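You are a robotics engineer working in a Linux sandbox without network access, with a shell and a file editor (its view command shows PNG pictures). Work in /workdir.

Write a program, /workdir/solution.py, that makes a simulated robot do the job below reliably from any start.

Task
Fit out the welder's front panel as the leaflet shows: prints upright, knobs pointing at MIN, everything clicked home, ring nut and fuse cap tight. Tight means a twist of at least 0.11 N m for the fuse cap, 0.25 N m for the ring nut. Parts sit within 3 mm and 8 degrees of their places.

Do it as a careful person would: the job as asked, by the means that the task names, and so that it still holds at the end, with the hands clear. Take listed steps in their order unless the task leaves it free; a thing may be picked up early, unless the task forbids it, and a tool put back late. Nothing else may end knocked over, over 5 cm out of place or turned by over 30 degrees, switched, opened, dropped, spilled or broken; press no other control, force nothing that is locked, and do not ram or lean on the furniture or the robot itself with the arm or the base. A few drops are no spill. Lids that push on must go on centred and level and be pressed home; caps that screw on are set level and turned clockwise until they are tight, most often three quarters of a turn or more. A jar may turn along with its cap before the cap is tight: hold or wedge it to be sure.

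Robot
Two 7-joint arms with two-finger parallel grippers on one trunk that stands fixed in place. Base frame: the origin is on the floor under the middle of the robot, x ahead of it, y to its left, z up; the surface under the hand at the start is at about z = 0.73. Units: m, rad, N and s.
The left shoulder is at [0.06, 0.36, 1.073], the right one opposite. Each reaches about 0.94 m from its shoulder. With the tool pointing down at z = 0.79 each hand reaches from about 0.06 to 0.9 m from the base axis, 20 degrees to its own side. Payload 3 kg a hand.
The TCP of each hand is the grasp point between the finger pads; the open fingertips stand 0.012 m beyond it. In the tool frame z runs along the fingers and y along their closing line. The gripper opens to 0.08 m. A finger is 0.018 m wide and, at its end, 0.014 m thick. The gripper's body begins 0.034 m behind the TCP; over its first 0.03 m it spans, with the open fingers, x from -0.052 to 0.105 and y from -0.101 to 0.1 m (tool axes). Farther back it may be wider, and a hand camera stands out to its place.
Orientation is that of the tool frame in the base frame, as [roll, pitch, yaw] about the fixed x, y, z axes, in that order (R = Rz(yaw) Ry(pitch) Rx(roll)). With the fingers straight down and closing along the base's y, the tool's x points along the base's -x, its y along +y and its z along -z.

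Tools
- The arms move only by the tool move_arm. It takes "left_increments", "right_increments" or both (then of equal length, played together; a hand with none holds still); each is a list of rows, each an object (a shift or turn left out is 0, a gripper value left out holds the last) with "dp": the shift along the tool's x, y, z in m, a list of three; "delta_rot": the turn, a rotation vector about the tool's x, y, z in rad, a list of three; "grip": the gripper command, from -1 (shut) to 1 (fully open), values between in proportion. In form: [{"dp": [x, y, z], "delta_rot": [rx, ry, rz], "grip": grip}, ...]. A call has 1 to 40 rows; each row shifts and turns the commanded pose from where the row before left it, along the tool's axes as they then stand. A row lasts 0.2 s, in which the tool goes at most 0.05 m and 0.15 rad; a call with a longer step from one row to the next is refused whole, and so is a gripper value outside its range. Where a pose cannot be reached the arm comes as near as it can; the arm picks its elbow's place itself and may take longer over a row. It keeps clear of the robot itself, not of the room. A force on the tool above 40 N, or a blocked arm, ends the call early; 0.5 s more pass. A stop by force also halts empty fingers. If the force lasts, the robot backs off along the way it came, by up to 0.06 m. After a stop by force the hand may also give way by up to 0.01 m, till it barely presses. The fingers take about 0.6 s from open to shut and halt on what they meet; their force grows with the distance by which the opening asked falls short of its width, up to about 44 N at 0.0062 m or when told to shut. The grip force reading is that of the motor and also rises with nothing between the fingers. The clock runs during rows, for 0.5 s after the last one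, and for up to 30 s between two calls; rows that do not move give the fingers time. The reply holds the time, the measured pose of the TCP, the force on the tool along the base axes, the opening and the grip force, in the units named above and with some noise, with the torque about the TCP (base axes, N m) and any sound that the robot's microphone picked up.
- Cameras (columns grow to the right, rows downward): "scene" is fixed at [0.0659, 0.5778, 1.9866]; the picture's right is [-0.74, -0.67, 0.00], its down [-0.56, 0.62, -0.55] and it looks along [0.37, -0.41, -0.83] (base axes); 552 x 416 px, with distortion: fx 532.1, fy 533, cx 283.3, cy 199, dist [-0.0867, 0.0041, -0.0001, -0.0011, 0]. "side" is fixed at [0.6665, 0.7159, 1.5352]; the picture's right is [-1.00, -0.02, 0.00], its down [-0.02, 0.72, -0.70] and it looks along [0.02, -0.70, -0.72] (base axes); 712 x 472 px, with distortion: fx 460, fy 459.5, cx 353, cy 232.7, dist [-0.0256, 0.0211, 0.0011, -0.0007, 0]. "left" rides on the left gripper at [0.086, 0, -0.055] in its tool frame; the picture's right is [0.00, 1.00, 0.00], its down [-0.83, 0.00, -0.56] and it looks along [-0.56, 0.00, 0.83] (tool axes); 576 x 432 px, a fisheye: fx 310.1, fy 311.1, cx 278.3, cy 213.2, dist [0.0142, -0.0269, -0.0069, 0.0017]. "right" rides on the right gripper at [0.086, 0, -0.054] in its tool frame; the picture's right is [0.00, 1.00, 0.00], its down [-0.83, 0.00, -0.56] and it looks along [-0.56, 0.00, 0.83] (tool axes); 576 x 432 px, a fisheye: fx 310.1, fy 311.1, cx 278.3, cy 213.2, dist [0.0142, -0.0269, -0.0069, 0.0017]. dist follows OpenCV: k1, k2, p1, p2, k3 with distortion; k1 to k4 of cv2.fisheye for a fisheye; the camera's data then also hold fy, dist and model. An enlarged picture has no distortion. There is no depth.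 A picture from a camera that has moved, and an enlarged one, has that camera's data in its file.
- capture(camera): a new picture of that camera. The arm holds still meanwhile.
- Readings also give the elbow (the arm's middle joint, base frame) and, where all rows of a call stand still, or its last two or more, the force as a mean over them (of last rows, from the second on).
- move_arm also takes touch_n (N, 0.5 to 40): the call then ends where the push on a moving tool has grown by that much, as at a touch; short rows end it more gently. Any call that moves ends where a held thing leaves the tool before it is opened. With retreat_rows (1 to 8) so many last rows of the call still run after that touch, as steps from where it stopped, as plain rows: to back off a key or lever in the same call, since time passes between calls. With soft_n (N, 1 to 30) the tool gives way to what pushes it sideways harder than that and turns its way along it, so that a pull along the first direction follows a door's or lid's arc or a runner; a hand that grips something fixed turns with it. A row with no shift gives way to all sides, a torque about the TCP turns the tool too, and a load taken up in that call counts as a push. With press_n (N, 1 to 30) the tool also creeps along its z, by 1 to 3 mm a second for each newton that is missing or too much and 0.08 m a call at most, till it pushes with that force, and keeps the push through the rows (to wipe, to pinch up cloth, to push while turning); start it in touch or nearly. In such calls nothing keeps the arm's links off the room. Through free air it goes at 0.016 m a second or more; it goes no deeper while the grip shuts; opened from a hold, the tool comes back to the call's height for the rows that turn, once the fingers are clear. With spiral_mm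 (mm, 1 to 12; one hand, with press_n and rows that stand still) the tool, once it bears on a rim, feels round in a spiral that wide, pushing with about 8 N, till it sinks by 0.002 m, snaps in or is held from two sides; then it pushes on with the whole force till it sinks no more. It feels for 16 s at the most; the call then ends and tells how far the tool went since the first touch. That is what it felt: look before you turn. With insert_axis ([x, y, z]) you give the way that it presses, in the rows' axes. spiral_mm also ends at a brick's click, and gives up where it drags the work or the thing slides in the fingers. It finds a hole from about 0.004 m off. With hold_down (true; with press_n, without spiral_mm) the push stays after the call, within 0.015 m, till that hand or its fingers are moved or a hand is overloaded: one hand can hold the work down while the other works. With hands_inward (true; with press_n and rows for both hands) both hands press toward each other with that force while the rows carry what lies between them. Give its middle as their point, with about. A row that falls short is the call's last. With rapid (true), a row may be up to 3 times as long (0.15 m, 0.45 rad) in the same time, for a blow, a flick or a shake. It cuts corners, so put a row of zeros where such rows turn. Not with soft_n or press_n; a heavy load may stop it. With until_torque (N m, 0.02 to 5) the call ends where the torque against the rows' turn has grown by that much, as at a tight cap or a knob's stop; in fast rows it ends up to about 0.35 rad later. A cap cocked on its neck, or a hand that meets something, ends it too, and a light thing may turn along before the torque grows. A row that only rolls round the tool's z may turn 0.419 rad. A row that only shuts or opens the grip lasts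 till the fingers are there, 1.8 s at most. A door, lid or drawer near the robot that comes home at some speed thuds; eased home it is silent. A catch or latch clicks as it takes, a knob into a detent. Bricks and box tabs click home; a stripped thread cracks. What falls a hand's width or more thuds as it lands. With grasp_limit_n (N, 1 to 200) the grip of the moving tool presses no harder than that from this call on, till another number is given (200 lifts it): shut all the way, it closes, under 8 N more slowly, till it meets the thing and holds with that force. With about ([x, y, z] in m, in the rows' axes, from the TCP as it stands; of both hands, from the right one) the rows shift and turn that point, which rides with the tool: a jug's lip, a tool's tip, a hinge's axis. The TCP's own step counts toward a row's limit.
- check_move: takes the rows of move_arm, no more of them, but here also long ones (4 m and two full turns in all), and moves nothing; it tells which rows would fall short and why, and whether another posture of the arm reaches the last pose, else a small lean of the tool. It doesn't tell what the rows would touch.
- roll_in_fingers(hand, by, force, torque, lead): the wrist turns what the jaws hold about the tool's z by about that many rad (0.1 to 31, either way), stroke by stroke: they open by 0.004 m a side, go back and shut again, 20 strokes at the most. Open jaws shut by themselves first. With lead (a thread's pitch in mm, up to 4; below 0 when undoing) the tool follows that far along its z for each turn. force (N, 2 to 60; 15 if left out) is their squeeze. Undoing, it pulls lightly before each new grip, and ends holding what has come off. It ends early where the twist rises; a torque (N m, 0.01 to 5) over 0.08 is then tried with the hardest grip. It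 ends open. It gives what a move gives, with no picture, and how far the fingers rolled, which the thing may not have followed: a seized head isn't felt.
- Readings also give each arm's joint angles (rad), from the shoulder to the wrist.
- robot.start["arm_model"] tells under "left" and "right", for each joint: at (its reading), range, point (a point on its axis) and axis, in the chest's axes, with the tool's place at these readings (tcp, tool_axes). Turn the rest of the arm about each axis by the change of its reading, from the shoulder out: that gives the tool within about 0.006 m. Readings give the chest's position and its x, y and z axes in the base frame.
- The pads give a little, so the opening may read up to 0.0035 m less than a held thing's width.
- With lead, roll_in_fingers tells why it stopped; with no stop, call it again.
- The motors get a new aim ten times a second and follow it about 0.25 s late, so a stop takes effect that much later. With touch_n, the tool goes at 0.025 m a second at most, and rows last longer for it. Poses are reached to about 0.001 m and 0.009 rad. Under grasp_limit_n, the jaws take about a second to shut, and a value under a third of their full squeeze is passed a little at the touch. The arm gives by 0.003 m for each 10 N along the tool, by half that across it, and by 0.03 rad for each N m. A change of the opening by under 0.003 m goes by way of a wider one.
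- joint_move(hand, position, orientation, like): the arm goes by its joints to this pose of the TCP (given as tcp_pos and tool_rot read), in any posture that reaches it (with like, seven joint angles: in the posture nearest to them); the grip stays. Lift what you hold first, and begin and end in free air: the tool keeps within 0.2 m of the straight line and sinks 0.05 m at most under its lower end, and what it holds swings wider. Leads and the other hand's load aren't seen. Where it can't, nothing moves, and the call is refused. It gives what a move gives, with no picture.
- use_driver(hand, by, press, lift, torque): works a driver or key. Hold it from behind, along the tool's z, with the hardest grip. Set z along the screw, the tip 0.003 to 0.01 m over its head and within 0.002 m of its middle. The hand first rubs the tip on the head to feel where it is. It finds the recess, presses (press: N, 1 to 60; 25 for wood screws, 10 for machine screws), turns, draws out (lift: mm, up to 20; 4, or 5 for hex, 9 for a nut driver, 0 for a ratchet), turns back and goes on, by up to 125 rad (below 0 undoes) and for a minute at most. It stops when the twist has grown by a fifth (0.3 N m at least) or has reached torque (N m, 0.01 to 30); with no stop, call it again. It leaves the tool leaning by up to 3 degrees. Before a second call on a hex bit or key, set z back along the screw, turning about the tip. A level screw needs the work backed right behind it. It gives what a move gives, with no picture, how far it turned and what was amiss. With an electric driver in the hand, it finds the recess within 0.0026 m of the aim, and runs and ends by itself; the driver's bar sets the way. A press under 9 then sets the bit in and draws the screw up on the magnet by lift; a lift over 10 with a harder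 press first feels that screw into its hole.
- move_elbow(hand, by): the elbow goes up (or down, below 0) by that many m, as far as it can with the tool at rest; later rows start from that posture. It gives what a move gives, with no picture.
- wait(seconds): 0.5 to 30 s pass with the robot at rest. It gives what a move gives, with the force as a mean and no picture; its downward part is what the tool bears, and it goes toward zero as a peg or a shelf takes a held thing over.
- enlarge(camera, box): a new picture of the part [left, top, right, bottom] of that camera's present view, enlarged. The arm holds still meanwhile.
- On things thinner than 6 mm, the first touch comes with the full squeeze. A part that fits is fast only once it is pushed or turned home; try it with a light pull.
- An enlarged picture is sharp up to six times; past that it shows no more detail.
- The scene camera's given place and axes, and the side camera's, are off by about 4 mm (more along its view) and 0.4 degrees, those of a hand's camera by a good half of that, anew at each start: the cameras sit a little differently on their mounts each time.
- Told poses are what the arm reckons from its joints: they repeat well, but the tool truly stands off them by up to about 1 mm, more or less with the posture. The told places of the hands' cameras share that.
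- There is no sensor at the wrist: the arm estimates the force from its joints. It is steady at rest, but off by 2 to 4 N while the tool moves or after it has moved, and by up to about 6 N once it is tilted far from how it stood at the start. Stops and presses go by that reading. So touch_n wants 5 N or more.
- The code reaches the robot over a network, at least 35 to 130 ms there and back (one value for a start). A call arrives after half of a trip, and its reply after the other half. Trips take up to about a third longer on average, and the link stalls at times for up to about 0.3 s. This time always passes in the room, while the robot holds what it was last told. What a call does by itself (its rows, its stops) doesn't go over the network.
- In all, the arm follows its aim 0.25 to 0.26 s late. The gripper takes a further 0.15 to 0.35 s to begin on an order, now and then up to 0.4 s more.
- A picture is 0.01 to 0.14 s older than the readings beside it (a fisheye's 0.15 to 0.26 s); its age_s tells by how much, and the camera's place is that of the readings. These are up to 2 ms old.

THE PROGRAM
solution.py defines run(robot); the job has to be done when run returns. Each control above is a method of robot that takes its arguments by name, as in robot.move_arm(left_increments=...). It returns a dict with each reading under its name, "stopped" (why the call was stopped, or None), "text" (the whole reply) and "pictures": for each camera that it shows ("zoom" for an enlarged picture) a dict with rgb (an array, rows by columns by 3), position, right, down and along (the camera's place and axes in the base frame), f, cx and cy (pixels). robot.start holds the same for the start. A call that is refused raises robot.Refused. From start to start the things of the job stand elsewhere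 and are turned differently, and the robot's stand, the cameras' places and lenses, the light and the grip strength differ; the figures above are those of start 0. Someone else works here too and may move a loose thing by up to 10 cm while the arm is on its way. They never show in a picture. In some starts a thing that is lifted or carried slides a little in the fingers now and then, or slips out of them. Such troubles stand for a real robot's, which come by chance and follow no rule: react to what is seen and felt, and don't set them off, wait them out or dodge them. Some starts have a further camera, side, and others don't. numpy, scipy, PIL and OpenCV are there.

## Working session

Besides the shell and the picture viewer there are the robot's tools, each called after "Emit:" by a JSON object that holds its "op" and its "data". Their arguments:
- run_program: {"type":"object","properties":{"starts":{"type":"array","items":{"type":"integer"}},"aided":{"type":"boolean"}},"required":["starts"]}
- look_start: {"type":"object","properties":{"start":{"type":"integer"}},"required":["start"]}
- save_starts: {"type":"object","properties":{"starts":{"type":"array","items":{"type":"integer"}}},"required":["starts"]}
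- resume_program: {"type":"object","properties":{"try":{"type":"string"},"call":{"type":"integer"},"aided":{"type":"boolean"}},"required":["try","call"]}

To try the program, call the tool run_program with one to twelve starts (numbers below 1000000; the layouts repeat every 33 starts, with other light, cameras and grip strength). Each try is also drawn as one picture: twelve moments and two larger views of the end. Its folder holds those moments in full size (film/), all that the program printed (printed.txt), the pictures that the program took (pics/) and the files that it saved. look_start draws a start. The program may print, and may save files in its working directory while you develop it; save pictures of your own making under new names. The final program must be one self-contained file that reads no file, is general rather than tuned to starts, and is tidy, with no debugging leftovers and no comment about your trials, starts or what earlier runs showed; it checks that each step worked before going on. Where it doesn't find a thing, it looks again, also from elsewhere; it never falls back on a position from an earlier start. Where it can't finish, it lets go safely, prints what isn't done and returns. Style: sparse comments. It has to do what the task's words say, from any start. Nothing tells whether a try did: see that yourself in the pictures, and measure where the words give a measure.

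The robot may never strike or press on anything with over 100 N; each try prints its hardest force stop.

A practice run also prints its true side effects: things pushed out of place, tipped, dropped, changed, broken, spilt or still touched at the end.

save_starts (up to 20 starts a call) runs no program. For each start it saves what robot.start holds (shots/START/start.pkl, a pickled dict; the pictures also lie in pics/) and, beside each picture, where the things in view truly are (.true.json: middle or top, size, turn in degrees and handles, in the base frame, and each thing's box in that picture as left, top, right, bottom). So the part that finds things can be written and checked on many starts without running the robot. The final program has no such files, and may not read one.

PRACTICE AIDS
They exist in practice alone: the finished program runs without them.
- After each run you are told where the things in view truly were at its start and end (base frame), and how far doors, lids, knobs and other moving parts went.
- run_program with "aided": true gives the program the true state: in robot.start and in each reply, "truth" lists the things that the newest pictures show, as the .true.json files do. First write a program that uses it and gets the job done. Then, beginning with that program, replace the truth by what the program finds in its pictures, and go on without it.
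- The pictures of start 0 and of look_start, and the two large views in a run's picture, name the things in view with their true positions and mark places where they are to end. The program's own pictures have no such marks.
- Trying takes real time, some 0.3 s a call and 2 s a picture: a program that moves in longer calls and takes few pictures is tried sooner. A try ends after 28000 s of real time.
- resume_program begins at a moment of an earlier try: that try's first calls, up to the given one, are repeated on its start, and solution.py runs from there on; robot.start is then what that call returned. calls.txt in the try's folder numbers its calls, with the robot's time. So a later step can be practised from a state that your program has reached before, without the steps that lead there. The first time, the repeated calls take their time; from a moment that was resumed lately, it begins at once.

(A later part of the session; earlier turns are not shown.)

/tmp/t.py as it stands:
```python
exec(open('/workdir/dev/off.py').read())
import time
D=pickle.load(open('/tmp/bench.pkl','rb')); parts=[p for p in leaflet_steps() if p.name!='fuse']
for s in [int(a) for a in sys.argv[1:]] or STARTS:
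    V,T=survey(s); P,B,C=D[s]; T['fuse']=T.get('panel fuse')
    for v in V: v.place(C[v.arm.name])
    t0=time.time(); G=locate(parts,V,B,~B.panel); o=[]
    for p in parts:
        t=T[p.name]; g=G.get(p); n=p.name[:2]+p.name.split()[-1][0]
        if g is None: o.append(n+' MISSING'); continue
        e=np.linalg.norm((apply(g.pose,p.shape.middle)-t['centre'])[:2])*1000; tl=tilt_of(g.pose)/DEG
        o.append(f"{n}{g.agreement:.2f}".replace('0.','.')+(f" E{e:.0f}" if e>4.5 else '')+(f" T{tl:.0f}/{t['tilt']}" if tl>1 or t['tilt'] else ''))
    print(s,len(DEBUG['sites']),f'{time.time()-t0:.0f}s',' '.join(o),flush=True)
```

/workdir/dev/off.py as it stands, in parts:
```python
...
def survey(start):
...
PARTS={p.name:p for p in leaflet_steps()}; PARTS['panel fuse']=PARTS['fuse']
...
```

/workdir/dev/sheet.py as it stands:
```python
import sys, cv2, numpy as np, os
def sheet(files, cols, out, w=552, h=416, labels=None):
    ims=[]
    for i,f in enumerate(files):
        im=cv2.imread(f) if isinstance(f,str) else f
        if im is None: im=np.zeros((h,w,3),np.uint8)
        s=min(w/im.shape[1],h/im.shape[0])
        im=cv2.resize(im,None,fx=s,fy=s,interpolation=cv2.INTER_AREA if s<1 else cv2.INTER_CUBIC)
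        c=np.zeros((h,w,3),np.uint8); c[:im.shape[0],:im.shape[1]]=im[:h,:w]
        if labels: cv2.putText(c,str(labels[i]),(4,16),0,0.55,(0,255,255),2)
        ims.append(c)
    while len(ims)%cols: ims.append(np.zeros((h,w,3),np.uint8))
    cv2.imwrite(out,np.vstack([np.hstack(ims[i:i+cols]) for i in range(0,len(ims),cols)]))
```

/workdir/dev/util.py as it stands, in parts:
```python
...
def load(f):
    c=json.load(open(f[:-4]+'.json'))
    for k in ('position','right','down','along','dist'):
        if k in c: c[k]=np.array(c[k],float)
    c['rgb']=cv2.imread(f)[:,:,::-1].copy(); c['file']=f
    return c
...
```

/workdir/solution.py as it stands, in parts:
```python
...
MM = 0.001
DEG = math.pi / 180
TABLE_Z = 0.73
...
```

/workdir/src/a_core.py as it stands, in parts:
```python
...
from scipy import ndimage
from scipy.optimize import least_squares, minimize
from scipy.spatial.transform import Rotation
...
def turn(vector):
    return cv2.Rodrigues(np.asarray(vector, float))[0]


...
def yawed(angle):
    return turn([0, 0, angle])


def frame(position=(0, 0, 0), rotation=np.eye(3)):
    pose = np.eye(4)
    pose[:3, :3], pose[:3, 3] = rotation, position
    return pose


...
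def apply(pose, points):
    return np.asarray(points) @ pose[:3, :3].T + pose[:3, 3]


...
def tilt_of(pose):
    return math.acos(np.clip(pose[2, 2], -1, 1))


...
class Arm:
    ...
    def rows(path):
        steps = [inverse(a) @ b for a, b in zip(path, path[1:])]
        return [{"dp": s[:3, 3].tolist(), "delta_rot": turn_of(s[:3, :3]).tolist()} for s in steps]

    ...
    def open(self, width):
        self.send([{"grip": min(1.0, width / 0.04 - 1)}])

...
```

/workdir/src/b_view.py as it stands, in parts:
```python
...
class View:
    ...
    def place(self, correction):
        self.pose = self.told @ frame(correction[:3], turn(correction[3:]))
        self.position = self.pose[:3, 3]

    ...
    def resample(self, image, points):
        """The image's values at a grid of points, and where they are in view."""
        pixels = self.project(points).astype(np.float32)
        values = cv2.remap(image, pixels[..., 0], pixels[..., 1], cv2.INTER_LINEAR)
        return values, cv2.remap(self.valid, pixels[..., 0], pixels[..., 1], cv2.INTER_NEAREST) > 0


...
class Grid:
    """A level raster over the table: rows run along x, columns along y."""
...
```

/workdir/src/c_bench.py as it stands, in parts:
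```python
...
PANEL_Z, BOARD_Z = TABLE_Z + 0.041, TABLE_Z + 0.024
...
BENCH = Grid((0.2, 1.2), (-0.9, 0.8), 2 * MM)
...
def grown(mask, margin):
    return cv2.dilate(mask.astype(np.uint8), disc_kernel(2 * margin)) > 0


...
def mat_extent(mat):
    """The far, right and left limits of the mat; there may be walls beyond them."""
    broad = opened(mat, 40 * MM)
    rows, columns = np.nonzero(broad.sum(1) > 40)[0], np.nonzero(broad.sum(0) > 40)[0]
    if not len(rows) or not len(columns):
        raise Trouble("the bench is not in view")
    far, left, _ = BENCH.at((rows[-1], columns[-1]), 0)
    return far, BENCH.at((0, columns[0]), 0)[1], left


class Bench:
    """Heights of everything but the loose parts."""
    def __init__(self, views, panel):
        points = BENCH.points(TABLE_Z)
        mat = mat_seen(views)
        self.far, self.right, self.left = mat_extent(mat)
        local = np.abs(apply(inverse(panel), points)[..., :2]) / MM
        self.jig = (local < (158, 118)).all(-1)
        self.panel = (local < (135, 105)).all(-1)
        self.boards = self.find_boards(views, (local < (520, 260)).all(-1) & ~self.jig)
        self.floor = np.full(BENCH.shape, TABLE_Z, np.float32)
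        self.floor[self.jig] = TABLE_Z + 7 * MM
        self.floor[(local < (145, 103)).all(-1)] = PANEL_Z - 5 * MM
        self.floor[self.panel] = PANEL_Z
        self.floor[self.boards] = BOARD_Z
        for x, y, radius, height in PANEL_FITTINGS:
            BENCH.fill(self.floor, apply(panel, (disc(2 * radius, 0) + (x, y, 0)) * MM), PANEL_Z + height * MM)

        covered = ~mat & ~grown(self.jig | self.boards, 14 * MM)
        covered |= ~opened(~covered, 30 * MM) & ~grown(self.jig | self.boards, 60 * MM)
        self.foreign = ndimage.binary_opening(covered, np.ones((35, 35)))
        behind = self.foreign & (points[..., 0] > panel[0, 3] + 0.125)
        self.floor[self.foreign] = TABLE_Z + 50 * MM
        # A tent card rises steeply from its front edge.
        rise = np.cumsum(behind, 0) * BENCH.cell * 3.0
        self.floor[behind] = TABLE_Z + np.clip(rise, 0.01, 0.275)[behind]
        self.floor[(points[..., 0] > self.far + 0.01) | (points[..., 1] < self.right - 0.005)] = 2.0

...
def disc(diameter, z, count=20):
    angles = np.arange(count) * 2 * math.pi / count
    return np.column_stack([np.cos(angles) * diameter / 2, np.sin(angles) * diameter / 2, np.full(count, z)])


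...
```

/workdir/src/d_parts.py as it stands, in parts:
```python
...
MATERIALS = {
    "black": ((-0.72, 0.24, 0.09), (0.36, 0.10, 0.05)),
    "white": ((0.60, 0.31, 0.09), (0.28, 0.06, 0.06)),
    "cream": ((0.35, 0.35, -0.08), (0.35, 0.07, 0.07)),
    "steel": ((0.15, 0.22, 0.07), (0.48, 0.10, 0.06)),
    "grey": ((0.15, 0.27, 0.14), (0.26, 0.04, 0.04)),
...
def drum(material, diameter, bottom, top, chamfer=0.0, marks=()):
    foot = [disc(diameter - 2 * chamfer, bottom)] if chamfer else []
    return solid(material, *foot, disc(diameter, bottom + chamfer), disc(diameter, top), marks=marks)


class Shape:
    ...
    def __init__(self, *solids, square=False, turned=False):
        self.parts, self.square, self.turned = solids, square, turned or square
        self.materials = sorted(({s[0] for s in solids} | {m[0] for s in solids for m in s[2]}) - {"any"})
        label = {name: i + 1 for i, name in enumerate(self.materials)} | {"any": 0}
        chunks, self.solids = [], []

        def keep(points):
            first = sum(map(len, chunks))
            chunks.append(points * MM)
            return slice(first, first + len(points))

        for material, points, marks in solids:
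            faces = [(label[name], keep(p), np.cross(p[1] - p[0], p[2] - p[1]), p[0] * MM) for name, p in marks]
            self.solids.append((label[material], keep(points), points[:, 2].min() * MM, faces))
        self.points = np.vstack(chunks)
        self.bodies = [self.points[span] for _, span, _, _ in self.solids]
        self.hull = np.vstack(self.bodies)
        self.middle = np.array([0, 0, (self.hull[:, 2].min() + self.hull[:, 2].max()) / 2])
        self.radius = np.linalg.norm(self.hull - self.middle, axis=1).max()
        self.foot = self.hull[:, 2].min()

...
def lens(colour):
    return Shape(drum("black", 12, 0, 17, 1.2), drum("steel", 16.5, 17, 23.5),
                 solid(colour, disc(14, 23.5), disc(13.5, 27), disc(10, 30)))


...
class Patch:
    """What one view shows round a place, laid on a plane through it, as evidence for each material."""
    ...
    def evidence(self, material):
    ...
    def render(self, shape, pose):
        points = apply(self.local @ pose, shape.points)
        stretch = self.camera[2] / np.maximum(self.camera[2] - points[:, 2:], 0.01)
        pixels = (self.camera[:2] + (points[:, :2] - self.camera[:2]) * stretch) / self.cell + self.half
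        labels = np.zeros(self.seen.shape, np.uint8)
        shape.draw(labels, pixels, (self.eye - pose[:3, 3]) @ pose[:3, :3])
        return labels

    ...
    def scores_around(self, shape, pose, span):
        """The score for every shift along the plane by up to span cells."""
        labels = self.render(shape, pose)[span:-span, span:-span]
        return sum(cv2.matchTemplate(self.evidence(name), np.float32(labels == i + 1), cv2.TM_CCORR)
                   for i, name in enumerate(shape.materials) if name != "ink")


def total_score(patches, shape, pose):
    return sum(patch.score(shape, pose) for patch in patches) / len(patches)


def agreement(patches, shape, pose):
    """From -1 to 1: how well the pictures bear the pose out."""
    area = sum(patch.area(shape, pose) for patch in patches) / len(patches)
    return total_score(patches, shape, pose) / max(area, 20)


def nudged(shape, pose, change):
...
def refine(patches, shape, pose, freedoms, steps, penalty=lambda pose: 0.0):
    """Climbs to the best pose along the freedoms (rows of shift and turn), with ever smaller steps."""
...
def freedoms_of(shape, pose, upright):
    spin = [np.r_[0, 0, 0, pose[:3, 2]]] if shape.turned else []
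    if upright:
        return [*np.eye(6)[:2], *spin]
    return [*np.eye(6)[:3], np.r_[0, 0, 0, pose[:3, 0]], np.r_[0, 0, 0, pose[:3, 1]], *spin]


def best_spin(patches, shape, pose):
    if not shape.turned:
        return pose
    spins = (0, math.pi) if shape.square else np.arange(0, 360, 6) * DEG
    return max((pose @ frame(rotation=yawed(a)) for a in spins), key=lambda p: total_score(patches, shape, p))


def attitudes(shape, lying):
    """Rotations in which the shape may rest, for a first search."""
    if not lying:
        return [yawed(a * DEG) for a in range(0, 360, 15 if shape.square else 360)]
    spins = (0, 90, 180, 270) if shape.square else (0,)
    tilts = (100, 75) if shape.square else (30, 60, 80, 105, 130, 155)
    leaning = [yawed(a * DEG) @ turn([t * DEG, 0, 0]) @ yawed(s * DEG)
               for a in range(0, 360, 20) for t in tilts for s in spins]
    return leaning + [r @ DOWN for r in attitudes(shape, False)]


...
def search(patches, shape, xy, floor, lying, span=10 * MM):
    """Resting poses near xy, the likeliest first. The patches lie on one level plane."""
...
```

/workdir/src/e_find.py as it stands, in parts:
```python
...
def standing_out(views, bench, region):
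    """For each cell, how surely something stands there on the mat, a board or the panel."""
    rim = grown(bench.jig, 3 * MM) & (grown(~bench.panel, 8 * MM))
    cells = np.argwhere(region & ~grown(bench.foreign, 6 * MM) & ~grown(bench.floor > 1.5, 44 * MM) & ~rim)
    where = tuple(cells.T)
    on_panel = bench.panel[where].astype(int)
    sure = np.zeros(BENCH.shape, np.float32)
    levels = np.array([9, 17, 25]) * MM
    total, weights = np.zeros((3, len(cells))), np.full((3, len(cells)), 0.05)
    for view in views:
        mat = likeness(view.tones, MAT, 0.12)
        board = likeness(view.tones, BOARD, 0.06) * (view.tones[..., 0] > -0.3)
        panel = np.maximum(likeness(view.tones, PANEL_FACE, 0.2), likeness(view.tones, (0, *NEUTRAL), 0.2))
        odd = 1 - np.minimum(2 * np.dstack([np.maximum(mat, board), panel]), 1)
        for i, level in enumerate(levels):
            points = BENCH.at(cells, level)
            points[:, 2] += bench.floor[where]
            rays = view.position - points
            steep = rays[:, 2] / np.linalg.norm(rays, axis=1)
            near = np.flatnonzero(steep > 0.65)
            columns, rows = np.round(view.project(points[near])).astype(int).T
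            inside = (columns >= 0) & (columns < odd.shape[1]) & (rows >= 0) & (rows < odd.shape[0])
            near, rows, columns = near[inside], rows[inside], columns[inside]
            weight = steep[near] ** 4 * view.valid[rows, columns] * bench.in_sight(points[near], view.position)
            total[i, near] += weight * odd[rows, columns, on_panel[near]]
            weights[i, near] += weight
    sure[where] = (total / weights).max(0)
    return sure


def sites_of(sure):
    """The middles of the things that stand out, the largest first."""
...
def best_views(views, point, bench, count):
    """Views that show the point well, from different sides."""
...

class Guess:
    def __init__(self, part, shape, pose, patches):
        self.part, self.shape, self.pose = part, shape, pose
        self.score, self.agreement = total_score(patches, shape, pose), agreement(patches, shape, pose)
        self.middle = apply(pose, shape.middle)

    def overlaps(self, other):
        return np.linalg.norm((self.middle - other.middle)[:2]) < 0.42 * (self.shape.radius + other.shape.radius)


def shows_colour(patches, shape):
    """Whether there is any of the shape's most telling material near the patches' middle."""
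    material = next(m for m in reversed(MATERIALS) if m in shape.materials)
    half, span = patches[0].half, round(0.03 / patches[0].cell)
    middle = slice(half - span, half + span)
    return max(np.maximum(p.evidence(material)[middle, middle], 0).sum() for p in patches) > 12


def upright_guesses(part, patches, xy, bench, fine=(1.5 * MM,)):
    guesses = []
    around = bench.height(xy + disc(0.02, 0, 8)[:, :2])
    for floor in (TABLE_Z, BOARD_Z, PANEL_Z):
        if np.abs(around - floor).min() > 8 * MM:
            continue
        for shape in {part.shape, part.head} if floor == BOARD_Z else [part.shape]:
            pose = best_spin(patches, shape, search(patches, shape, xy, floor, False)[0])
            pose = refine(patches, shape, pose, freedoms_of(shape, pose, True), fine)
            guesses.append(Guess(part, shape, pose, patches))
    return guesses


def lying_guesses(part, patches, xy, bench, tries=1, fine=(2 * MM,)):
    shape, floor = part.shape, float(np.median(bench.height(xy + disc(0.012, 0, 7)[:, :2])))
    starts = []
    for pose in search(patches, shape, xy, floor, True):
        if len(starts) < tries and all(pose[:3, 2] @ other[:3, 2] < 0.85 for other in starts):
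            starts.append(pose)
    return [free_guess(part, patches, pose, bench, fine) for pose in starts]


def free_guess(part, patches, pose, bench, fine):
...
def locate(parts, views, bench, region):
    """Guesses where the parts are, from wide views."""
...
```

```bash
cd /workdir; export OMP_NUM_THREADS=1 OPENBLAS_NUM_THREADS=1; python3 - <<'EOF'
s=open('src/d_parts.py').read()
s=s.replace('''        labels = self.render(shape, pose)[span:-span, span:-span]
        return sum(cv2.matchTemplate(self.evidence(name), np.float32(labels == i + 1), cv2.TM_CCORR)
                   for i, name in enumerate(shape.materials) if name != "ink")
''','''        labels = self.render(shape, pose)[span:-span, span:-span]
        scores = np.zeros((2 * span + 1,) * 2, np.float32)
        for label, name in enumerate(shape.materials, 1):
            mask = np.uint8(labels == label)
            x, y, width, height = cv2.boundingRect(mask)
            if width and name != "ink":
                window = self.evidence(name)[y:y + height + 2 * span, x:x + width + 2 * span]
                scores += cv2.matchTemplate(window, np.float32(mask[y:y + height, x:x + width]), cv2.TM_CCORR)
        return scores

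    def colour_score(self, shape, pose):
        """The score and the area of the shape's most telling material alone."""
        mask = self.render(shape, pose) == shape.materials.index(shape.colour) + 1
        return self.evidence(shape.colour)[mask].sum(), np.count_nonzero(mask & self.seen) * (self.cell / MM) ** 2
''')
s=s.replace('''        label = {name: i + 1''','''        self.colour = next(name for name in reversed(MATERIALS) if name in self.materials)
        label = {name: i + 1''')
s=s.replace('''    tilts = (100, 75) if shape.square else (30, 60, 80, 105, 130, 155)
    leaning = [yawed(a * DEG) @ turn([t * DEG, 0, 0]) @ yawed(s * DEG)
               for a in range(0, 360, 20) for t in tilts for s in spins]''','''    tilts = (20, 82) if shape.square else (25, 55, 80, 105, 130, 155)
    leaning = [yawed(a * DEG) @ turn([t * DEG, 0, 0]) @ yawed(s * DEG)
               for a in range(0, 360, 24) for t in tilts for s in spins]''')
open('src/d_parts.py','w').write(s)

s=open('src/e_find.py').read()
a=s.index('class Guess:'); 
s=s[:a]+'''class Guess:
    """A part in a pose, and how well some views bear that out."""

    def __init__(self, part, shape, pose, patches):
        self.part, self.shape, self.pose = part, shape, pose
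        self.middle = apply(pose, shape.middle)
        self.score, self.agreement = total_score(patches, shape, pose), agreement(patches, shape, pose)
        score, area = np.mean([patch.colour_score(shape, pose) for patch in patches], 0)
        self.colour = (score + 4) / (area + 12)
        self.worth = self.score * max(self.agreement, 0.01) * max(self.colour, 0.01)

    def overlaps(self, other):
        return np.linalg.norm((self.middle - other.middle)[:2]) < 0.42 * (self.shape.radius + other.shape.radius)


def shows_colour(patches, shape, span=0.022):
    """Whether there is any of the shape's most telling material near the patches' middle."""
    half, span = patches[0].half, round(span / patches[0].cell)
    middle = slice(half - span, half + span)
    return max(np.maximum(p.evidence(shape.colour)[middle, middle], 0).sum() for p in patches) > 15


def upright_guesses(part, patches, xy, bench, fine=(1.5 * MM,), span=10 * MM):
    guesses = []
    around = bench.height(xy + disc(0.02, 0, 8)[:, :2])
    for floor in (TABLE_Z, BOARD_Z, PANEL_Z):
        if np.abs(around - floor).min() > 8 * MM:
            continue
        for shape in {part.shape, part.head} if floor == BOARD_Z else [part.shape]:
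            pose = best_spin(patches, shape, search(patches, shape, xy, floor, False, span)[0])
            if agreement(patches, shape, pose) > 0.1:
                pose = refine(patches, shape, pose, freedoms_of(shape, pose, True), fine)
                guesses.append(Guess(part, shape, pose, patches))
    return guesses


def lying_guesses(part, patches, xy, bench, tries=1, fine=(2 * MM,), span=10 * MM):
    shape, floor = part.shape, float(np.percentile(bench.height(xy + disc(0.012, 0, 7)[:, :2]), 30))
    starts = []
    for pose in search(patches, shape, xy, floor, True, span):
        if len(starts) < tries and all(np.trace(pose[:3, :3].T @ other[:3, :3]) < 2.5 for other in starts):
            starts.append(pose)
    return [free_guess(part, patches, pose, fine) for pose in starts]


def free_guess(part, patches, pose, fine):
    shape = part.shape

    def sunk(trial):
        return 3 * (max(TABLE_Z - apply(trial, shape.hull)[:, 2].min(), 0) / MM) ** 2

    for step in fine:
        pose = best_spin(patches, shape, pose)
        pose = refine(patches, shape, pose, freedoms_of(shape, pose, False), [step], sunk)
    return Guess(part, shape, pose, patches)


def share_out(guesses):
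    """Each part's best guess, no two in one place."""
    chosen = {}
    for guess in sorted(guesses, key=lambda g: -g.worth):
        if guess.part not in chosen and guess.agreement > 0.15 and not any(map(guess.overlaps, chosen.values())):
            chosen[guess.part] = guess
    return chosen


def guess_places(parts, views, bench, region):
    """Guesses where the parts are, from wide views."""
    sites = []
    for xy in sites_of(standing_out(views, bench, region)):
        point = np.r_[xy, bench.height(xy) + 14 * MM]
        patches = [Patch(view, frame(point), 0.055, 1.25 * MM, bench) for view in best_views(views, point, bench, 4)]
        if patches:
            sites.append((xy, patches))
    guesses = [guess for part in parts for xy, patches in sites if shows_colour(patches, part.shape)
               for guess in upright_guesses(part, patches, xy, bench)]
    sure = [guess for guess in share_out(guesses).values() if guess.agreement > 0.4 and guess.colour > 0.55]
    for part in [part for part in parts if part not in [guess.part for guess in sure]]:
        free = [site for site in sites if not any(
            np.linalg.norm(g.middle[:2] - site[0]) < g.shape.radius and g.agreement > 0.6 for g in sure)]
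        for coloured in (True, False):
            found = [guess for xy, patches in free if shows_colour(patches, part.shape) == coloured
                     for guess in lying_guesses(part, patches, xy, bench)]
            guesses += found
            if any(guess.agreement > 0.5 and guess.colour > 0.55 for guess in found):
                break
    DEBUG['sites'] = sites; DEBUG['sure'] = sure
    return guesses
'''
open('src/e_find.py','w').write(s)
s=open('/tmp/t.py').read()
s=s.replace("G=locate(parts,V,B,~B.panel)","GG=guess_places(parts,V,B,~B.panel); G=share_out(GG)").replace('''{g.agreement:.2f}".replace('0.','.')''','''{g.agreement*100:.0f}/{g.colour*100:.0f}{'' if p in [q.part for q in DEBUG['sure']] else '?'}"''')
open('/tmp/t.py','w').write(s)
EOF
(timeout 500 python3 /tmp/t.py 33 35 37 38 39 50 > /tmp/o1 &  timeout 500 python3 /tmp/t.py 51 52 53 57 59 60 > /tmp/o2; wait); cat /tmp/o1 /tmp/o2
```

```text
33 36 28s vom83/98 amm37/87? T16/16 gar93/97 por80/95 rel44/87? T20/0 ovl40/87 inb97/96 toc86/97 rin83/83 fuc78/77? E697 T115/0 plt82/85 mit61/94 vok67/96 spk76/97
35 45 19s vom84/95 amm78/95 gar84/98 por65/94 rel48/85? T11/0 ovl56/92 inb97/97 toc82/95 rin83/82 fuc75/64 plt72/77 mit62/96 vok69/93 spk74/91
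37 45 29s vom76/93 amm67/93 gar63/94? E623 T81/82 por73/98 rel40/86? T18/0 ovl68/91 inb96/95 toc82/92 rin82/81 fuc83/90 E521 plt78/82 mit64/96 vok82/33? T126/101 spk78/91
38 35 22s vom84/85? T82/81 amm75/94 gar82/94 por64/92 rel89/33? E689 T100/0 ovl56/92 inb94/93 toc79/88 rin76/76 fuc80/88 E542 plt72/77 mit57/95 vok58/33? E542 T87/99 spk71/96
39 31 16s vom66/86 T0/12 amm75/95 gar81/97 por61/97 rel42/90? T5/0 ovl52/87? T16/0 inb92/91 toc73/82 rin85/84 fuc75/79 E545 plt77/82 mit58/96 vok51/33? E544 T89/154 spk75/96
50 32 12s vom71/92 amm58/84 gar77/95 por73/97 rel48/81? E5 T22/0 ovl55/75? T78/80 inb92/92 toc75/84 rin85/85 fuc79/72 plt80/85 mit54/96 vok68/97 spk78/96
51 45 13s vom84/95 amm68/93 gar64/66 T0/2 por83/97 rel41/81 ovl46/87 inb96/95 toc85/96 rin82/82 fuc73/61 plt79/82 mit59/96 vok71/91 spk74/96
52 45 24s vom79/94 amm73/90 gar74/93 E5 por75/94 rel32/73? E5 T30/0 ovl29/71? T7/0 inb78/78 toc77/88 E5 rin85/85 fuc69/62 plt69/74 E6 mit61/95 vok75/62? E5 T54/62 spk67/93
53 45 27s vom82/97 amm79/96 gar69/94 por62/96 rel84/33? E798 T81/0 ovl38/73? T19/0 inb88/87 toc81/92 rin79/79 fuc85/91 E829 plt76/81 mit48/92 vok70/91 spk66/33? E221 T114/180
57 40 21s vom76/92 amm70/92 gar84/95 por73/96 rel42/80? T5/0 ovl42/85 inb91/91 toc63/70 rin78/78 fuc60/63? E743 T74/0 plt70/74 mit52/87 vok74/91 spk72/86
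59 32 14s vom82/97 amm62/94 gar77/93 por78/97 rel98/33? E1217 T98/0 ovl52/85 inb61/61 T0/19 toc77/87 rin83/83 fuc67/62 plt76/80 mit69/96 vok77/93 spk75/95
60 43 34s vom78/87 amm74/90 gar87/91 por65/87 rel45/83? T6/0 ovl33/71? T18/0 inb85/84 T0/19 toc66/75 rin80/80 fuc88/85? E440 T61/0 plt71/74 mit59/93 vok44/74 T0/18 spk75/95
```

```bash
cd /workdir; export OMP_NUM_THREADS=1 OPENBLAS_NUM_THREADS=1; cat > /tmp/t2.py <<'EOF'
exec(open('/workdir/dev/off.py').read())
D=pickle.load(open('/tmp/bench.pkl','rb'))
def is_pocket(views, xy):
    points = Grid((xy[0] - 0.032, xy[0] + 0.032), (xy[1] - 0.032, xy[1] + 0.032), MM).points(BOARD_Z)
    blobs = []
    for view in views:
        level, seen = view.resample(view.tones[..., 0], points)
        labels, count = ndimage.label((level < 0.15) & seen)
        near = labels[24:40, 24:40]
        blobs.append(labels == np.bincount(near[near > 0], minlength=2)[1:].argmax() + 1)
    return np.all(blobs, 0).sum() / (np.any(blobs, 0).sum() + 1), np.all(blobs,0).sum()
for s in (33,35,37,38,53,57):
    V,T=survey(s); P,B,C=D[s]; T['fuse']=T.get('panel fuse')
    for v in V: v.place(C[v.arm.name])
    o=[];q=[]
    for xy in sites_of(standing_out(V,B,~B.panel)):
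        n=[k for k in PARTS if T.get(k) and np.linalg.norm(np.array(T[k]['centre'][:2])-xy)<.022]
        if not B.height(xy,B.boards):
            if not n: q.append(xy.round(2).tolist())
            continue
        vs=best_views(V,np.r_[xy,BOARD_Z],B,4)
        r=is_pocket(vs,xy); o.append(f"{n[0][:8] if n else ''}{r[0]:.2f}/{r[1]}")
    print(s,' '.join(o),'| false',q)
EOF
time python3 /tmp/t2.py
```

```text
33 ring nut0.76/2725 voltage 0.39/560 speed kn0.27/542 0.92/842 0.83/1149 fuse cap0.18/263 0.83/1168 0.73/567 0.77/607 0.84/447 0.52/265 0.79/401 | false [[0.6, 0.7], [0.65, 0.7], [0.56, 0.7], [0.57, 0.7], [0.62, 0.7], [0.63, 0.7], [0.67, 0.7], [0.68, 0.7], [0.7, 0.7], [0.71, 0.7], [0.72, 0.7], [0.74, 0.7], [0.23, 0.16], [0.23, -0.38]]
35 ring nut0.75/2684 torch co0.41/517 speed kn0.30/554 voltage 0.34/502 fuse cap0.05/109 0.83/788 0.90/1105 0.89/1166 0.88/1135 0.82/577 0.80/566 0.62/308 0.77/358 | false [[0.25, -0.17], [0.26, -0.25], [0.26, 0.04], [0.27, -0.01], [0.27, 0.17], [0.77, 0.7], [0.79, 0.7], [0.8, 0.7], [0.74, 0.7], [0.28, 0.15], [0.27, -0.3], [0.28, 0.28], [0.28, 0.12], [0.28, 0.25], [0.28, 0.26], [0.28, -0.39], [0.6, 0.7], [0.28, -0.44], [0.28, 0.23], [0.28, 0.53], [0.28, -0.58], [0.28, 0.5], [0.28, 0.54]]
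37 ring nut0.26/896 speed kn0.33/505 fuse cap0.26/513 0.78/717 0.87/1159 0.92/1207 0.84/614 0.65/358 0.78/568 0.76/413 0.74/356 | false [[0.2, -0.24], [0.2, -0.35], [0.2, -0.46], [0.25, 0.26], [0.26, -0.05], [0.26, 0.38], [0.25, 0.59], [0.25, 0.16], [0.26, 0.07], [0.26, 0.1], [0.59, 0.76], [0.59, 0.79], [0.81, 0.77], [0.82, 0.8], [0.27, 0.03], [0.23, -0.54], [0.24, -0.54], [0.86, -0.33], [0.28, 0.75], [0.28, 0.7], [0.28, 0.72], [0.28, 0.73], [0.28, 0.78]]
38 ring nut0.77/2704 0.80/1092 speed kn0.42/621 0.86/1147 fuse cap0.18/454 0.81/611 0.63/599 0.76/577 0.66/350 0.78/384 | false [[0.23, 0.39], [0.23, 0.8], [0.56, 0.61], [0.57, 0.61], [0.58, 0.61], [0.59, 0.61], [0.7, 0.61], [0.73, 0.61], [0.62, 0.61], [0.74, 0.61], [0.76, 0.61], [0.23, -0.05], [0.23, -0.39], [0.64, 0.61]]
53 ring nut0.73/2554 voltage 0.31/560 fuse cap0.08/195 0.57/638 0.70/559 0.81/1110 0.85/1120 0.75/548 0.68/357 0.47/315 0.75/369 | false [[0.26, -0.18], [0.26, 0.19], [0.27, -0.02], [0.26, 0.3], [0.28, 0.03], [0.77, 0.66], [0.79, 0.66], [0.28, -0.45], [0.6, 0.65], [0.63, 0.65], [0.64, 0.65], [0.65, 0.65], [0.66, 0.65], [0.68, 0.65], [0.69, 0.65], [0.72, 0.65], [0.73, 0.65], [0.28, -0.25], [0.28, -0.57], [0.28, -0.56], [0.28, 0.25], [0.28, -0.27], [0.28, 0.39]]
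57 ring nut0.80/2822 voltage 0.22/454 speed kn0.30/492 fuse cap0.28/561 0.80/1083 0.81/1130 0.58/613 0.60/500 0.80/616 0.55/314 0.53/322 0.37/83 0.75/370 0.36/86 | false [[0.2, -0.22], [0.2, -0.46], [0.2, -0.32], [0.25, -0.05], [0.25, 0.26], [0.25, 0.8], [0.25, 0.38], [0.25, 0.59], [0.25, 0.15], [0.8, 0.79], [0.26, 0.07], [0.59, 0.8], [0.59, 0.77], [0.27, 0.03], [0.23, -0.54], [0.24, -0.54]]
real	0m21.645s
user	0m20.160s
sys	0m0.688s
```

```bash
cd /workdir; export OMP_NUM_THREADS=1 OPENBLAS_NUM_THREADS=1; python3 - <<'EOF'
s=open('src/c_bench.py').read()
s=s.replace('''    """The far, right and left limits of the mat; there may be walls beyond them."""''','''    """The near, far, right and left limits of the mat; there may be walls beyond them."""''')
s=s.replace('''    far, left, _ = BENCH.at((rows[-1], columns[-1]), 0)
    return far, BENCH.at((0, columns[0]), 0)[1], left
''','''    (near, right, _), (far, left, _) = BENCH.at([(rows[0], columns[0]), (rows[-1], columns[-1])], 0)
    return near, far, right, left
''')
s=s.replace('''self.far, self.right, self.left = mat_extent(mat)
''','''self.near, self.far, self.right, self.left = mat_extent(mat)
        self.inside = ((points[..., :2] > (self.near + 0.02, self.right + 0.015))
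                       & (points[..., :2] < (self.far - 0.03, self.left - 0.015))).all(-1)
''')
open('src/c_bench.py','w').write(s)

s=open('src/d_parts.py').read()
s=s.replace('''    "white": (''','''    "shade": ((-0.80, 0.08, 0.04), (0.42, 0.13, 0.05)),
    "white": (''').replace('''"steel": ((0.15, 0.22, 0.07), (0.48, 0.10, 0.06))''','''"steel": ((0.10, 0.20, 0.06), (0.48, 0.11, 0.06))''')
s=s.replace('''drum("black", 12, 0, 17, 1.2)''','''drum("shade", 12, 0, 17, 1.2)''')
open('src/d_parts.py','w').write(s)

s=open('src/e_find.py').read()
s=s.replace("region & ~grown(bench.foreign, 6 * MM) & ~grown(bench.floor > 1.5, 44 * MM) & ~rim","region & bench.inside & ~grown(bench.foreign, 6 * MM) & ~rim")
s=s.replace("np.full((3, len(cells)), 0.05)","np.full((3, len(cells)), 0.1)")
s=s.replace('''class Guess:''','''def is_pocket(views, xy):
    """Whether the dark patch there has one outline on a board's top from all sides."""
    points = Grid((xy[0] - 0.032, xy[0] + 0.032), (xy[1] - 0.032, xy[1] + 0.032), MM).points(BOARD_Z)
    blobs = []
    for view in views:
        level, seen = view.resample(view.tones[..., 0], points)
        labels, _ = ndimage.label((level < 0.15) & seen)
        middle = labels[24:40, 24:40]
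        blobs.append(labels == np.bincount(middle[middle > 0], minlength=2)[1:].argmax() + 1)
    common = np.all(blobs, 0).sum()
    return len(views) > 2 and 0.5 * np.any(blobs, 0).sum() < common < 1800


class Guess:''')
s=s.replace('''        self.worth = self.score * max(self.agreement, 0.01) * max(self.colour, 0.01)
''','''        self.worth = max(self.score, 1) * max(self.agreement, 0.01) * max(self.colour, 0.01)
        self.worth *= 1.5 if tilt_of(pose) < 5 * DEG else 1
''')
a=s.index('def share_out'); b=s.index('def guess_places')
s=s[:a]+'''def share_out(guesses):
    """One guess for each part, no two in one place, that explain the most together."""
    places = []
    for guess in sorted((g for g in guesses if g.agreement > 0.15), key=lambda g: -g.worth):
        place = next((place for first, place in places if guess.overlaps(first)), None)
        if place is None:
            places.append((guess, place := {}))
        place.setdefault(guess.part, guess)
    parts = list(dict.fromkeys(part for _, place in places for part in place))
    gains = [[math.log1p(place[part].worth / 5) if part in place else 0 for _, place in places] for part in parts]
    pairs = zip(*linear_sum_assignment(np.reshape(gains, (len(parts), len(places))), maximize=True))
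    return {parts[i]: places[j][1][parts[i]] for i, j in pairs if parts[i] in places[j][1]}


'''+s[b:]
s=s.replace('''        patches = [Patch(view, frame(point), 0.055, 1.25 * MM, bench) for view in best_views(views, point, bench, 4)]
        if patches:
            sites.append((xy, patches))
''','''        best = best_views(views, point, bench, 4)
        if best and not (bench.height(xy, bench.boards) and is_pocket(best, xy)):
            sites.append((xy, [Patch(view, frame(point), 0.055, 1.25 * MM, bench) for view in best]))
''')
s=s.replace("if guess.agreement > 0.4 and guess.colour > 0.55]\n    for part","if guess.agreement > 0.4 and guess.colour > 0.5]\n    for part")
s=s.replace("< g.shape.radius and g.agreement > 0.6 for g in sure)]","< g.shape.radius and g.shape.colour != \"black\" for g in sure)]")
s=s.replace("if any(guess.agreement > 0.5 and guess.colour > 0.55 for guess in found):","if any(guess.agreement > 0.35 and guess.colour > 0.55 for guess in found):")
open('src/e_find.py','w').write(s)
s=open('src/a_core.py').read()
s=s.replace("import least_squares, minimize","import least_squares, linear_sum_assignment, minimize")
open('src/a_core.py','w').write(s)
s=open('/tmp/t.py').read()
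s=s.replace("    t0=time.time()","    B=Bench(V,P); D[s]=P,B,C; t0=time.time()")+"pickle.dump({s:D[s] for s in map(int,sys.argv[1:])},open('/tmp/b%s.pkl'%sys.argv[1],'wb'))\n"
open('/tmp/t.py','w').write(s)
EOF
(timeout 500 python3 /tmp/t.py 33 35 37 38 39 50 > /tmp/o1 2>&1 &  timeout 500 python3 /tmp/t.py 51 52 53 57 59 60 > /tmp/o2 2>&1; wait); cat /tmp/o1 /tmp/o2 | sed -E 's/ [a-z]{3}[6-9][0-9]\/[6-9][0-9]( |$)([a-z])/ \2/g;s/ [a-z]{3}[6-9][0-9]\/[6-9][0-9]( |$)([a-z])/ \2/g'; python3 - <<'EOF'
exec(open('/workdir/dev/off.py').read())
D=pickle.load(open('/tmp/b33.pkl','rb')); D.update(pickle.load(open('/tmp/b51.pkl','rb'))); pickle.dump(D,open('/tmp/bench.pkl','wb'))
EOF
```

```text
33 28 12s amm37/87? T16/16 rel49/80 ovl52/86 fuc67/53 spk76/97
35 19 8s por65/94 rel47/74 rin83/82 vok69/93 spk74/91
37 17 14s gar39/69? E708 T78/82 rel54/83 rin82/81 fuc83/90 E521 vok82/33? T126/101 spk78/91
38 24 13s vom84/85? T82/81 rel40/82 rin76/76 mit57/95 vok87/33? T152/99 spk71/96
39 24 9s vom66/86 T0/12 rel46/85 ovl57/87 fuc68/62 mit58/96 vok88/33? T131/154 spk75/96
50 27 15s amm59/90 rel58/85 ovl34/58? T74/80 fuc79/72 mit54/96 spk32/33? E522 T99/0
51 22 11s gar64/66 T0/2 rel52/81 rin82/82 mit59/96 spk74/96
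52 25 13s gar74/93 E5 rel42/77? T1/0 ovl35/64? toc77/88 E5 plt69/74 E6 vok75/62? E5 T54/62 spk67/93
53 25 11s por62/96 rel41/56 ovl43/74 fuc85/91 E829 mit47/91 spk53/33? E828 T96/180
57 29 12s por73/96 rel50/82? T2/0 ovl57/86 fuc44/41? E6 mit52/87 spk72/86
59 16 8s por78/97 rel40/79 inb61/61 T0/19 plt76/80 spk75/95
60 24 8s por65/87 rel60/83? T4/0 ovl43/66 inb85/84 T0/19 fuc53/52 mit59/93 vok44/74 T0/18 spk75/95
```

```bash
cd /workdir; ls runs/010_start0 | head; cat dev/t3.py | head -90; grep -v "^$" runs/010_start0/printed.txt | cut -c1-330 | head -40
```

```text
calls.txt
film
film.png
pics
printed.txt
solution.py
from util import *
import pickle
cams,he,X,pl=pickle.load(open('ba.pkl','rb'))
for c in cams: c['cx']-=0.25; c['cy']-=0.36
res=0.0002
ims=[ortho(p,[0.78,0.09,pl[0]],[0,-res,0],[-res,0,0],1600,1200) for p in cams]
M=np.median(ims,0).astype(np.uint8)
g=M.max(2).astype(np.float32); t=cv2.morphologyEx(g,cv2.MORPH_TOPHAT,np.ones((41,41),np.uint8))
m=(t>45).astype(np.uint8); m[:,:170]=0; m[:,1430:]=0; m[:110]=0; m[1120:]=0
n,lab,st,cen=cv2.connectedComponentsWithStats(cv2.dilate(m,np.ones((1,21),np.uint8)))
L=[]
for i in range(1,n):
    x,y,w,h,a=st[i]
    if a<1500: continue
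    W=np.clip(t[y-5:y+h+5,x:x+w]/np.percentile(t[y-5:y+h+5,x:x+w],95)-0.3,0,0.5); yy,xx=np.mgrid[y-5:y+h+5,x:x+w]
    L.append(((W*xx).sum()/W.sum(),(W*yy).sum()/W.sum(),x+w/2,y+h/2,w-20,h))
L=np.array(L)
# frame from rings and signs
def near(u,v): return L[np.argmin(np.hypot(L[:,0]-u,L[:,1]-v))][:2]
src=np.array([near(1038,520),near(1298,519),near(299,1061),near(559,1061)]); dst=np.array([[48,16],[100,16],[-100,-92],[-48,-92]],float)
A,_=cv2.estimateAffinePartial2D(src*[1,-1],dst,method=cv2.LMEDS); print(A,np.hypot(*A[0,:2])*5,(src*[1,-1])@A[:,:2].T+A[:,2])
for l in L:
    c=(l[:2]*[1,-1])@A[:,:2].T+A[:,2]; b=(l[2:4]*[1,-1])@A[:,:2].T+A[:,2]
    print(np.round(c,2),np.round(b,1),l[4]*.2,l[5]*.2)
o=np.linalg.solve(A[:,:2],-A[:,2]); print('origin',0.78+o[1]*res,0.09-o[0]*res)
# heights by plane sweep around chosen spots
def sweep(name,x,y,r,zs,use=range(16)):
    out=[]
    for z in zs:
        I=np.array([ortho(cams[k],[x+r,y+r,z],[0,-0.0004,0],[-0.0004,0,0],int(r*5000),int(r*5000)).astype(np.float32).mean(2) for k in use])
        I=np.array([i-cv2.GaussianBlur(i,(0,0),4) for i in I]); out.append((I.mean(0)**2).mean())
    print(name,round(zs[int(np.argmax(out))],4))
zs=np.arange(0.725,0.80,0.0005)
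sweep('clamp screw',0.70,0.073,0.005,zs); sweep('clamp',0.70,0.067,0.006,zs); sweep('rail',0.59,0.071,0.008,zs); sweep('holder',0.604,-0.174,0.005,zs); sweep('shaft',0.664,0.018,0.0035,zs); sweep('collar',0.60,-0.102,0.022,zs)
out=[grid(gam(np.median([ortho(p,[0.87,0.12,z],[0,-0.0004,0],[-0.0004,0,0],950,900) for p in cams],0).astype(np.uint8),0.7),-190,210,0.4,step=20) for z in (0.73,0.736)]
save('a.png',np.hstack(out))
0.21198439598083496 {'stopped': None, 'text': 'every row is in reach', 'every row is in reach': '', 'truth': [{'name': 'insulating bush', 'centre': [0.579, -0.497, 0.741], 'size': [0.039, 0.039, 0.022], 'yaw': 100.0, 'tilt': 0, 'foot_top_z': [0.73, 0.752]}, {'name': 'torch connector', 'centre': [0.521, -0.253, 0.748], 'size': [0
0.7678005695343018 {'stopped': None, 'text': 'right hand would fall short: row 2, 3 (row 2: the arm is stretched; short by 0.228 m and 0.0 rad; another posture of the arm reaches the last pose)', 'right hand would fall short': 'row 2, 3 (row 2: the arm is stretched; short by 0.228 m and 0.0 rad; another posture of the arm reache
0.6826481819152832 {'stopped': None, 'text': 'right hand would fall short: row 2, 3 (row 2: joint 2, 7 at its end (1 is at the shoulder); short by 0.002 m and 0.192 rad; another posture of the arm reaches the last pose)', 'right hand would fall short': 'row 2, 3 (row 2: joint 2, 7 at its end (1 is at the shoulder); short by 0.00
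grip volt meter(73.0, -90) z 759.0 F [0.1, 1.2, 3.0] op 0.029 None None 
 spiral z 783.1 F [-0.2, -1.3, 1.9] op 0.029 snap [0.0003, 0.0027, -0.0158] stopped in row 10 (left hand): it sank and bears again, or i
[('volt meter', [0.726, 0.018, 0.766], -91.0, [0.754, 0.778])]
grip gas rocker(70.0, 0) z 759.1 F [2.2, -0.1, 0.2] op 0.024 None None 
go left [ 0.7258 -0.1176  0.88  ] [-7.1 10.4  1.2] None
go left [ 0.7258 -0.1176  0.8045] [-7.8  9.7 67. ] None
go left [ 0.7258 -0.1176  0.8045] [-7.9 10.1 55.7] None
go left [ 0.7258 -0.1176  0.8045] [-7.7  8.2 46.9] None
go left [ 0.7258 -0.1176  0.8045] [-7.8  8.4 42.4] None
 spiral z 821.0 F [1.2, -0.6, 0.2] op 0.024 None None 
[('gas rocker', [0.717, -0.11, 0.785], -90.0, [0.77, 0.799])]
grip insulating bush(0.0, -0.0) z 756.8 F [-0.9, 1.3, 0.1] op 0.0372 None None 
 spiral z 792.7 F [-2.0, 1.0, 1.9] op 0.0372 None [0.0008, -0.0005, -0.0001] stopped in row 10 (right hand): it sank and bears again, or 
[('insulating bush', [0.601, -0.102, 0.777], 103.0, [0.766, 0.788])]
grip torch connector(100, -111.0) z 765.4 F [0.4, 0.7, 0.4] op 0.0254 None None 
 spiral z 805.5 F [-0.8, 1.0, 0.7] op 0.0254 None [0.0014, 0.0003, -0.018] stopped in row 10 (right hand): it sank and bears again, or 
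[('torch connector', [0.601, -0.103, 0.788], -90.0, [0.77, 0.806])]
grip ring nut(0.0, -0.0) z 773.5 F [-1.3, 1.2, -0.1] op 0.0512 None None 
 spiral z 799.1 F [-0.9, 0.9, 0.9] op 0.0512 None [0.0, 0.0, 0.0001] stopped in row 10 (right hand): it sank and bears again, or 
 roll z 795.9 F [-2.1, 3.1, 1.1] op 0.0652 None None 
12.008
 roll z 793.7 F [-1.9, 1.9, 1.5] op 0.066 None None the twist at the wrist rose to the torque asked for
6.981
[('ring nut', [0.6, -0.102, 0.785], -96.0, [0.774, 0.796])]
grip voltage knob(44.5, -44.5) z 772.2 F [0.0, -1.5, 1.0] op 0.0232 None None 
 spiral z 791.4 F [0.5, -1.5, 1.6] op 0.0232 snap [-0.0004, 0.0011, -0.0109] stopped in row 10 (left hand): it sank and bears again, or i
[('voltage knob', [0.664, 0.018, 0.782], -89.0, [0.773, 0.792])]
```

```bash
cd /workdir; sed -n '/^def run/,$p' runs/010_start0/solution.py | cut -c1-220; grep -o "stopped in row[^']*" runs/010_start0/printed.txt | head -3; sed -n 1,60p runs/010_start0/calls.txt | cut -c1-150 | tail -25; python3 - <<'EOF'
import pickle
d=pickle.load(open('/workdir/shots/0/start.pkl','rb')); print(d.keys()); m=d['arm_model']; print(type(m)); print(str(m['right'])[:1500])
EOF
```

```text
def run(robot):
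    a=Arm(robot)
    T={t['name']:t for t in robot.start['truth']}
    C=np.array([0.6598,-0.0696,0.771])
    def hole(u,v): return C+np.array([v,-u,0])/1000
    import time
    for rows in ([{'dp':[0,0,0.1]}],[{'dp':[0,0,0.1]},{'dp':[-0.5,0,0]},{'dp':[0.5,0,0]}],[{'delta_rot':[0,0,1.5]}]*3):
        t0=time.time(); r=robot.check_move(right_increments=rows); print(time.time()-t0,{k:v for k,v in r.items() if not k.startswith(STD)})
    a.go('left',[0.45,0.35,1.0],DOWN); a.go('right',[0.45,-0.35,1.0],DOWN)
    jobs=[('left','volt meter',(-88,66),17.5,0,0.030,90),('left','gas rocker',(48,66),17.5,0,0.025,0),('right','insulating bush',(32,-60),15,10,0.039,None),('right','torch connector',(32,-60),24,18,0.026,None),
          ('right','ring nut',(32,-60),8,26,0.052,None),('left','voltage knob',(-88,4),6,14,0.024,None)]
    last='left'
    for h,n,uv,tip,clear,w,ang in jobs:
        if h!=last: a.go(last,[0.45,0.35 if last=='left' else -0.35,1.0],DOWN)
        last=h
        for k in range(2):
            t=T[n]; c=np.array(t['centre']); foot=t['foot_top_z'][0]; d=(tip+12)/1000
            if ang is None: y0=0 if n not in('torch connector','voltage knob') else (t['yaw']+90+180)%360-180; y0/=2; y1=-y0
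            else:
                y1=-ang; y0=(t['yaw']+90+y1+180)%360-180
            if n=='torch connector': y0,y1=100,100-(t['yaw']+90)
            R0,R1=rz(math.radians(y0))@DOWN,rz(math.radians(y1))@DOWN
            a.go(h,[c[0],c[1],0.88],DOWN,grip=min(1,G(w+0.012))); a.go(h,[c[0],c[1],0.83],R0)
            T.update({t['name']:t for t in robot.capture(camera=h)['truth']})
        g=np.array([c[0],c[1],foot+d]); a.go(h,g+[0,0,0.02],R0); a.go(h,g,R0,step=0.01); settle(a,h,g,R0)
        r=a.grip(h,-1); short('grip '+n+str((y0,y1)),r,h)
        a.go(h,[c[0],c[1],0.88],R0); a.go(h,[c[0],c[1],0.88],DOWN)
        q=hole(*uv)+[0,0,d+clear/1000+0.004]
        a.go(h,[q[0],q[1],0.88],R1); a.go(h,q,R1,step=0.02); settle(a,h,q,R1)
        zoom(a,h,q-[0,0,0.025],0.035)
        r=a.send(h,[{}]*10,press_n=12 if n in('ring nut',) else 25,spiral_mm=3); short(' spiral',r,h)
        zoom(a,h,np.array(r[h+'_tcp_pos'])-[0,0,0.02],0.035)
        if n in('ring nut','fuse cap'):
            for k in range(3):
                r=a.last=robot.roll_in_fingers(hand=h,by=12,force=30,torque=0.35,lead=2); short(' roll',r,h); print(r['fingers rolled'])
                if 'twist' in r['text'] or 'tight' in r['text']: break
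        a.grip(h,min(1,G(w+0.012))); p,R=a.pose(h); a.go(h,p+[0,0,0.05],R); r=zoom(a,h,hole(*uv)+[0,0,0.01],0.035)
        print([(t['name'],t['centre'],t['yaw'],t['foot_top_z']) for t in robot.capture(camera=h)['truth'] if t['name']==n])
        a.go(h,[p[0],p[1],0.88],DOWN)
stopped in row 10 (left hand): it sank and bears again, or i
stopped in row 10 (right hand): it sank and bears again, or 
stopped in row 10 (right hand): it sank and bears again, or 
36 49.8 s move_arm
37 52.5 s move_arm
38 52.6 s capture
39 53.6 s move_arm
40 54.8 s move_arm
41 55.5 s move_arm
42 56.3 s move_arm
43 57.1 s move_arm
44 58.3 s move_arm
45 59.7 s move_arm
46 62.2 s move_arm
47 65.8 s move_arm
48 66.6 s move_arm
49 67.4 s move_arm
50 68.2 s move_arm
51 69.0 s move_arm
52 69.1 s enlarge
53 81.7 s move_arm
54 81.8 s enlarge
55 83.4 s move_arm
56 84.4 s move_arm
57 84.5 s enlarge
58 84.6 s capture
59 85.4 s move_arm
60 89.9 s move_arm
dict_keys(['stopped', 'text', 'clock', 'left_tcp_pos', 'left_tool_rot', 'left_force', 'left_moment', 'left_opening', 'left_grip_force', 'left_joint angles', 'left_elbow', 'right_tcp_pos', 'right_tool_rot', 'right_force', 'right_moment', 'right_opening', 'right_grip_force', 'right_joint angles', 'right_elbow', 'chest position', 'chest axes', 'pictures', 'arm_model'])
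<class 'dict'>
{'at': [0.0946, -0.03246, 0.0295, 2.15199, 0.00105, 1.02137, 0.12287], 'range': [[-2.86234, 2.86234], [-1.72788, 1.72788], [-2.86234, 2.86234], [0.10472, 3.03687], [-2.86234, 2.86234], [-0.57596, 3.12414], [-3.64774, 2.07694]], 'point': [[0.06, -0.36, 0.0], [0.06, -0.36, 0.0], [0.0498, -0.361, 0.3158], [0.1316, -0.3508, 0.3185], [0.4994, -0.305, 0.1886], [0.4994, -0.305, 0.1886], [0.5868, -0.2942, 0.0816]], 'axis': [[0.0, 0.0, 1.0], [-0.0944, 0.9955, 0.0], [-0.0322, -0.0031, 0.9995], [-0.1237, 0.9923, -0.001], [0.8466, 0.1051, -0.5217], [-0.1232, 0.9924, -0.0001], [0.0006, 0.0, -1.0]], 'slides': [False, False, False, False, False, False, False], 'tcp': [0.5869, -0.2942, -0.0184], 'tool_axes': [[-1.0, -0.0007, -0.0006], [-0.0007, 1.0, 0.0], [0.0006, 0.0, -1.0]]}
```

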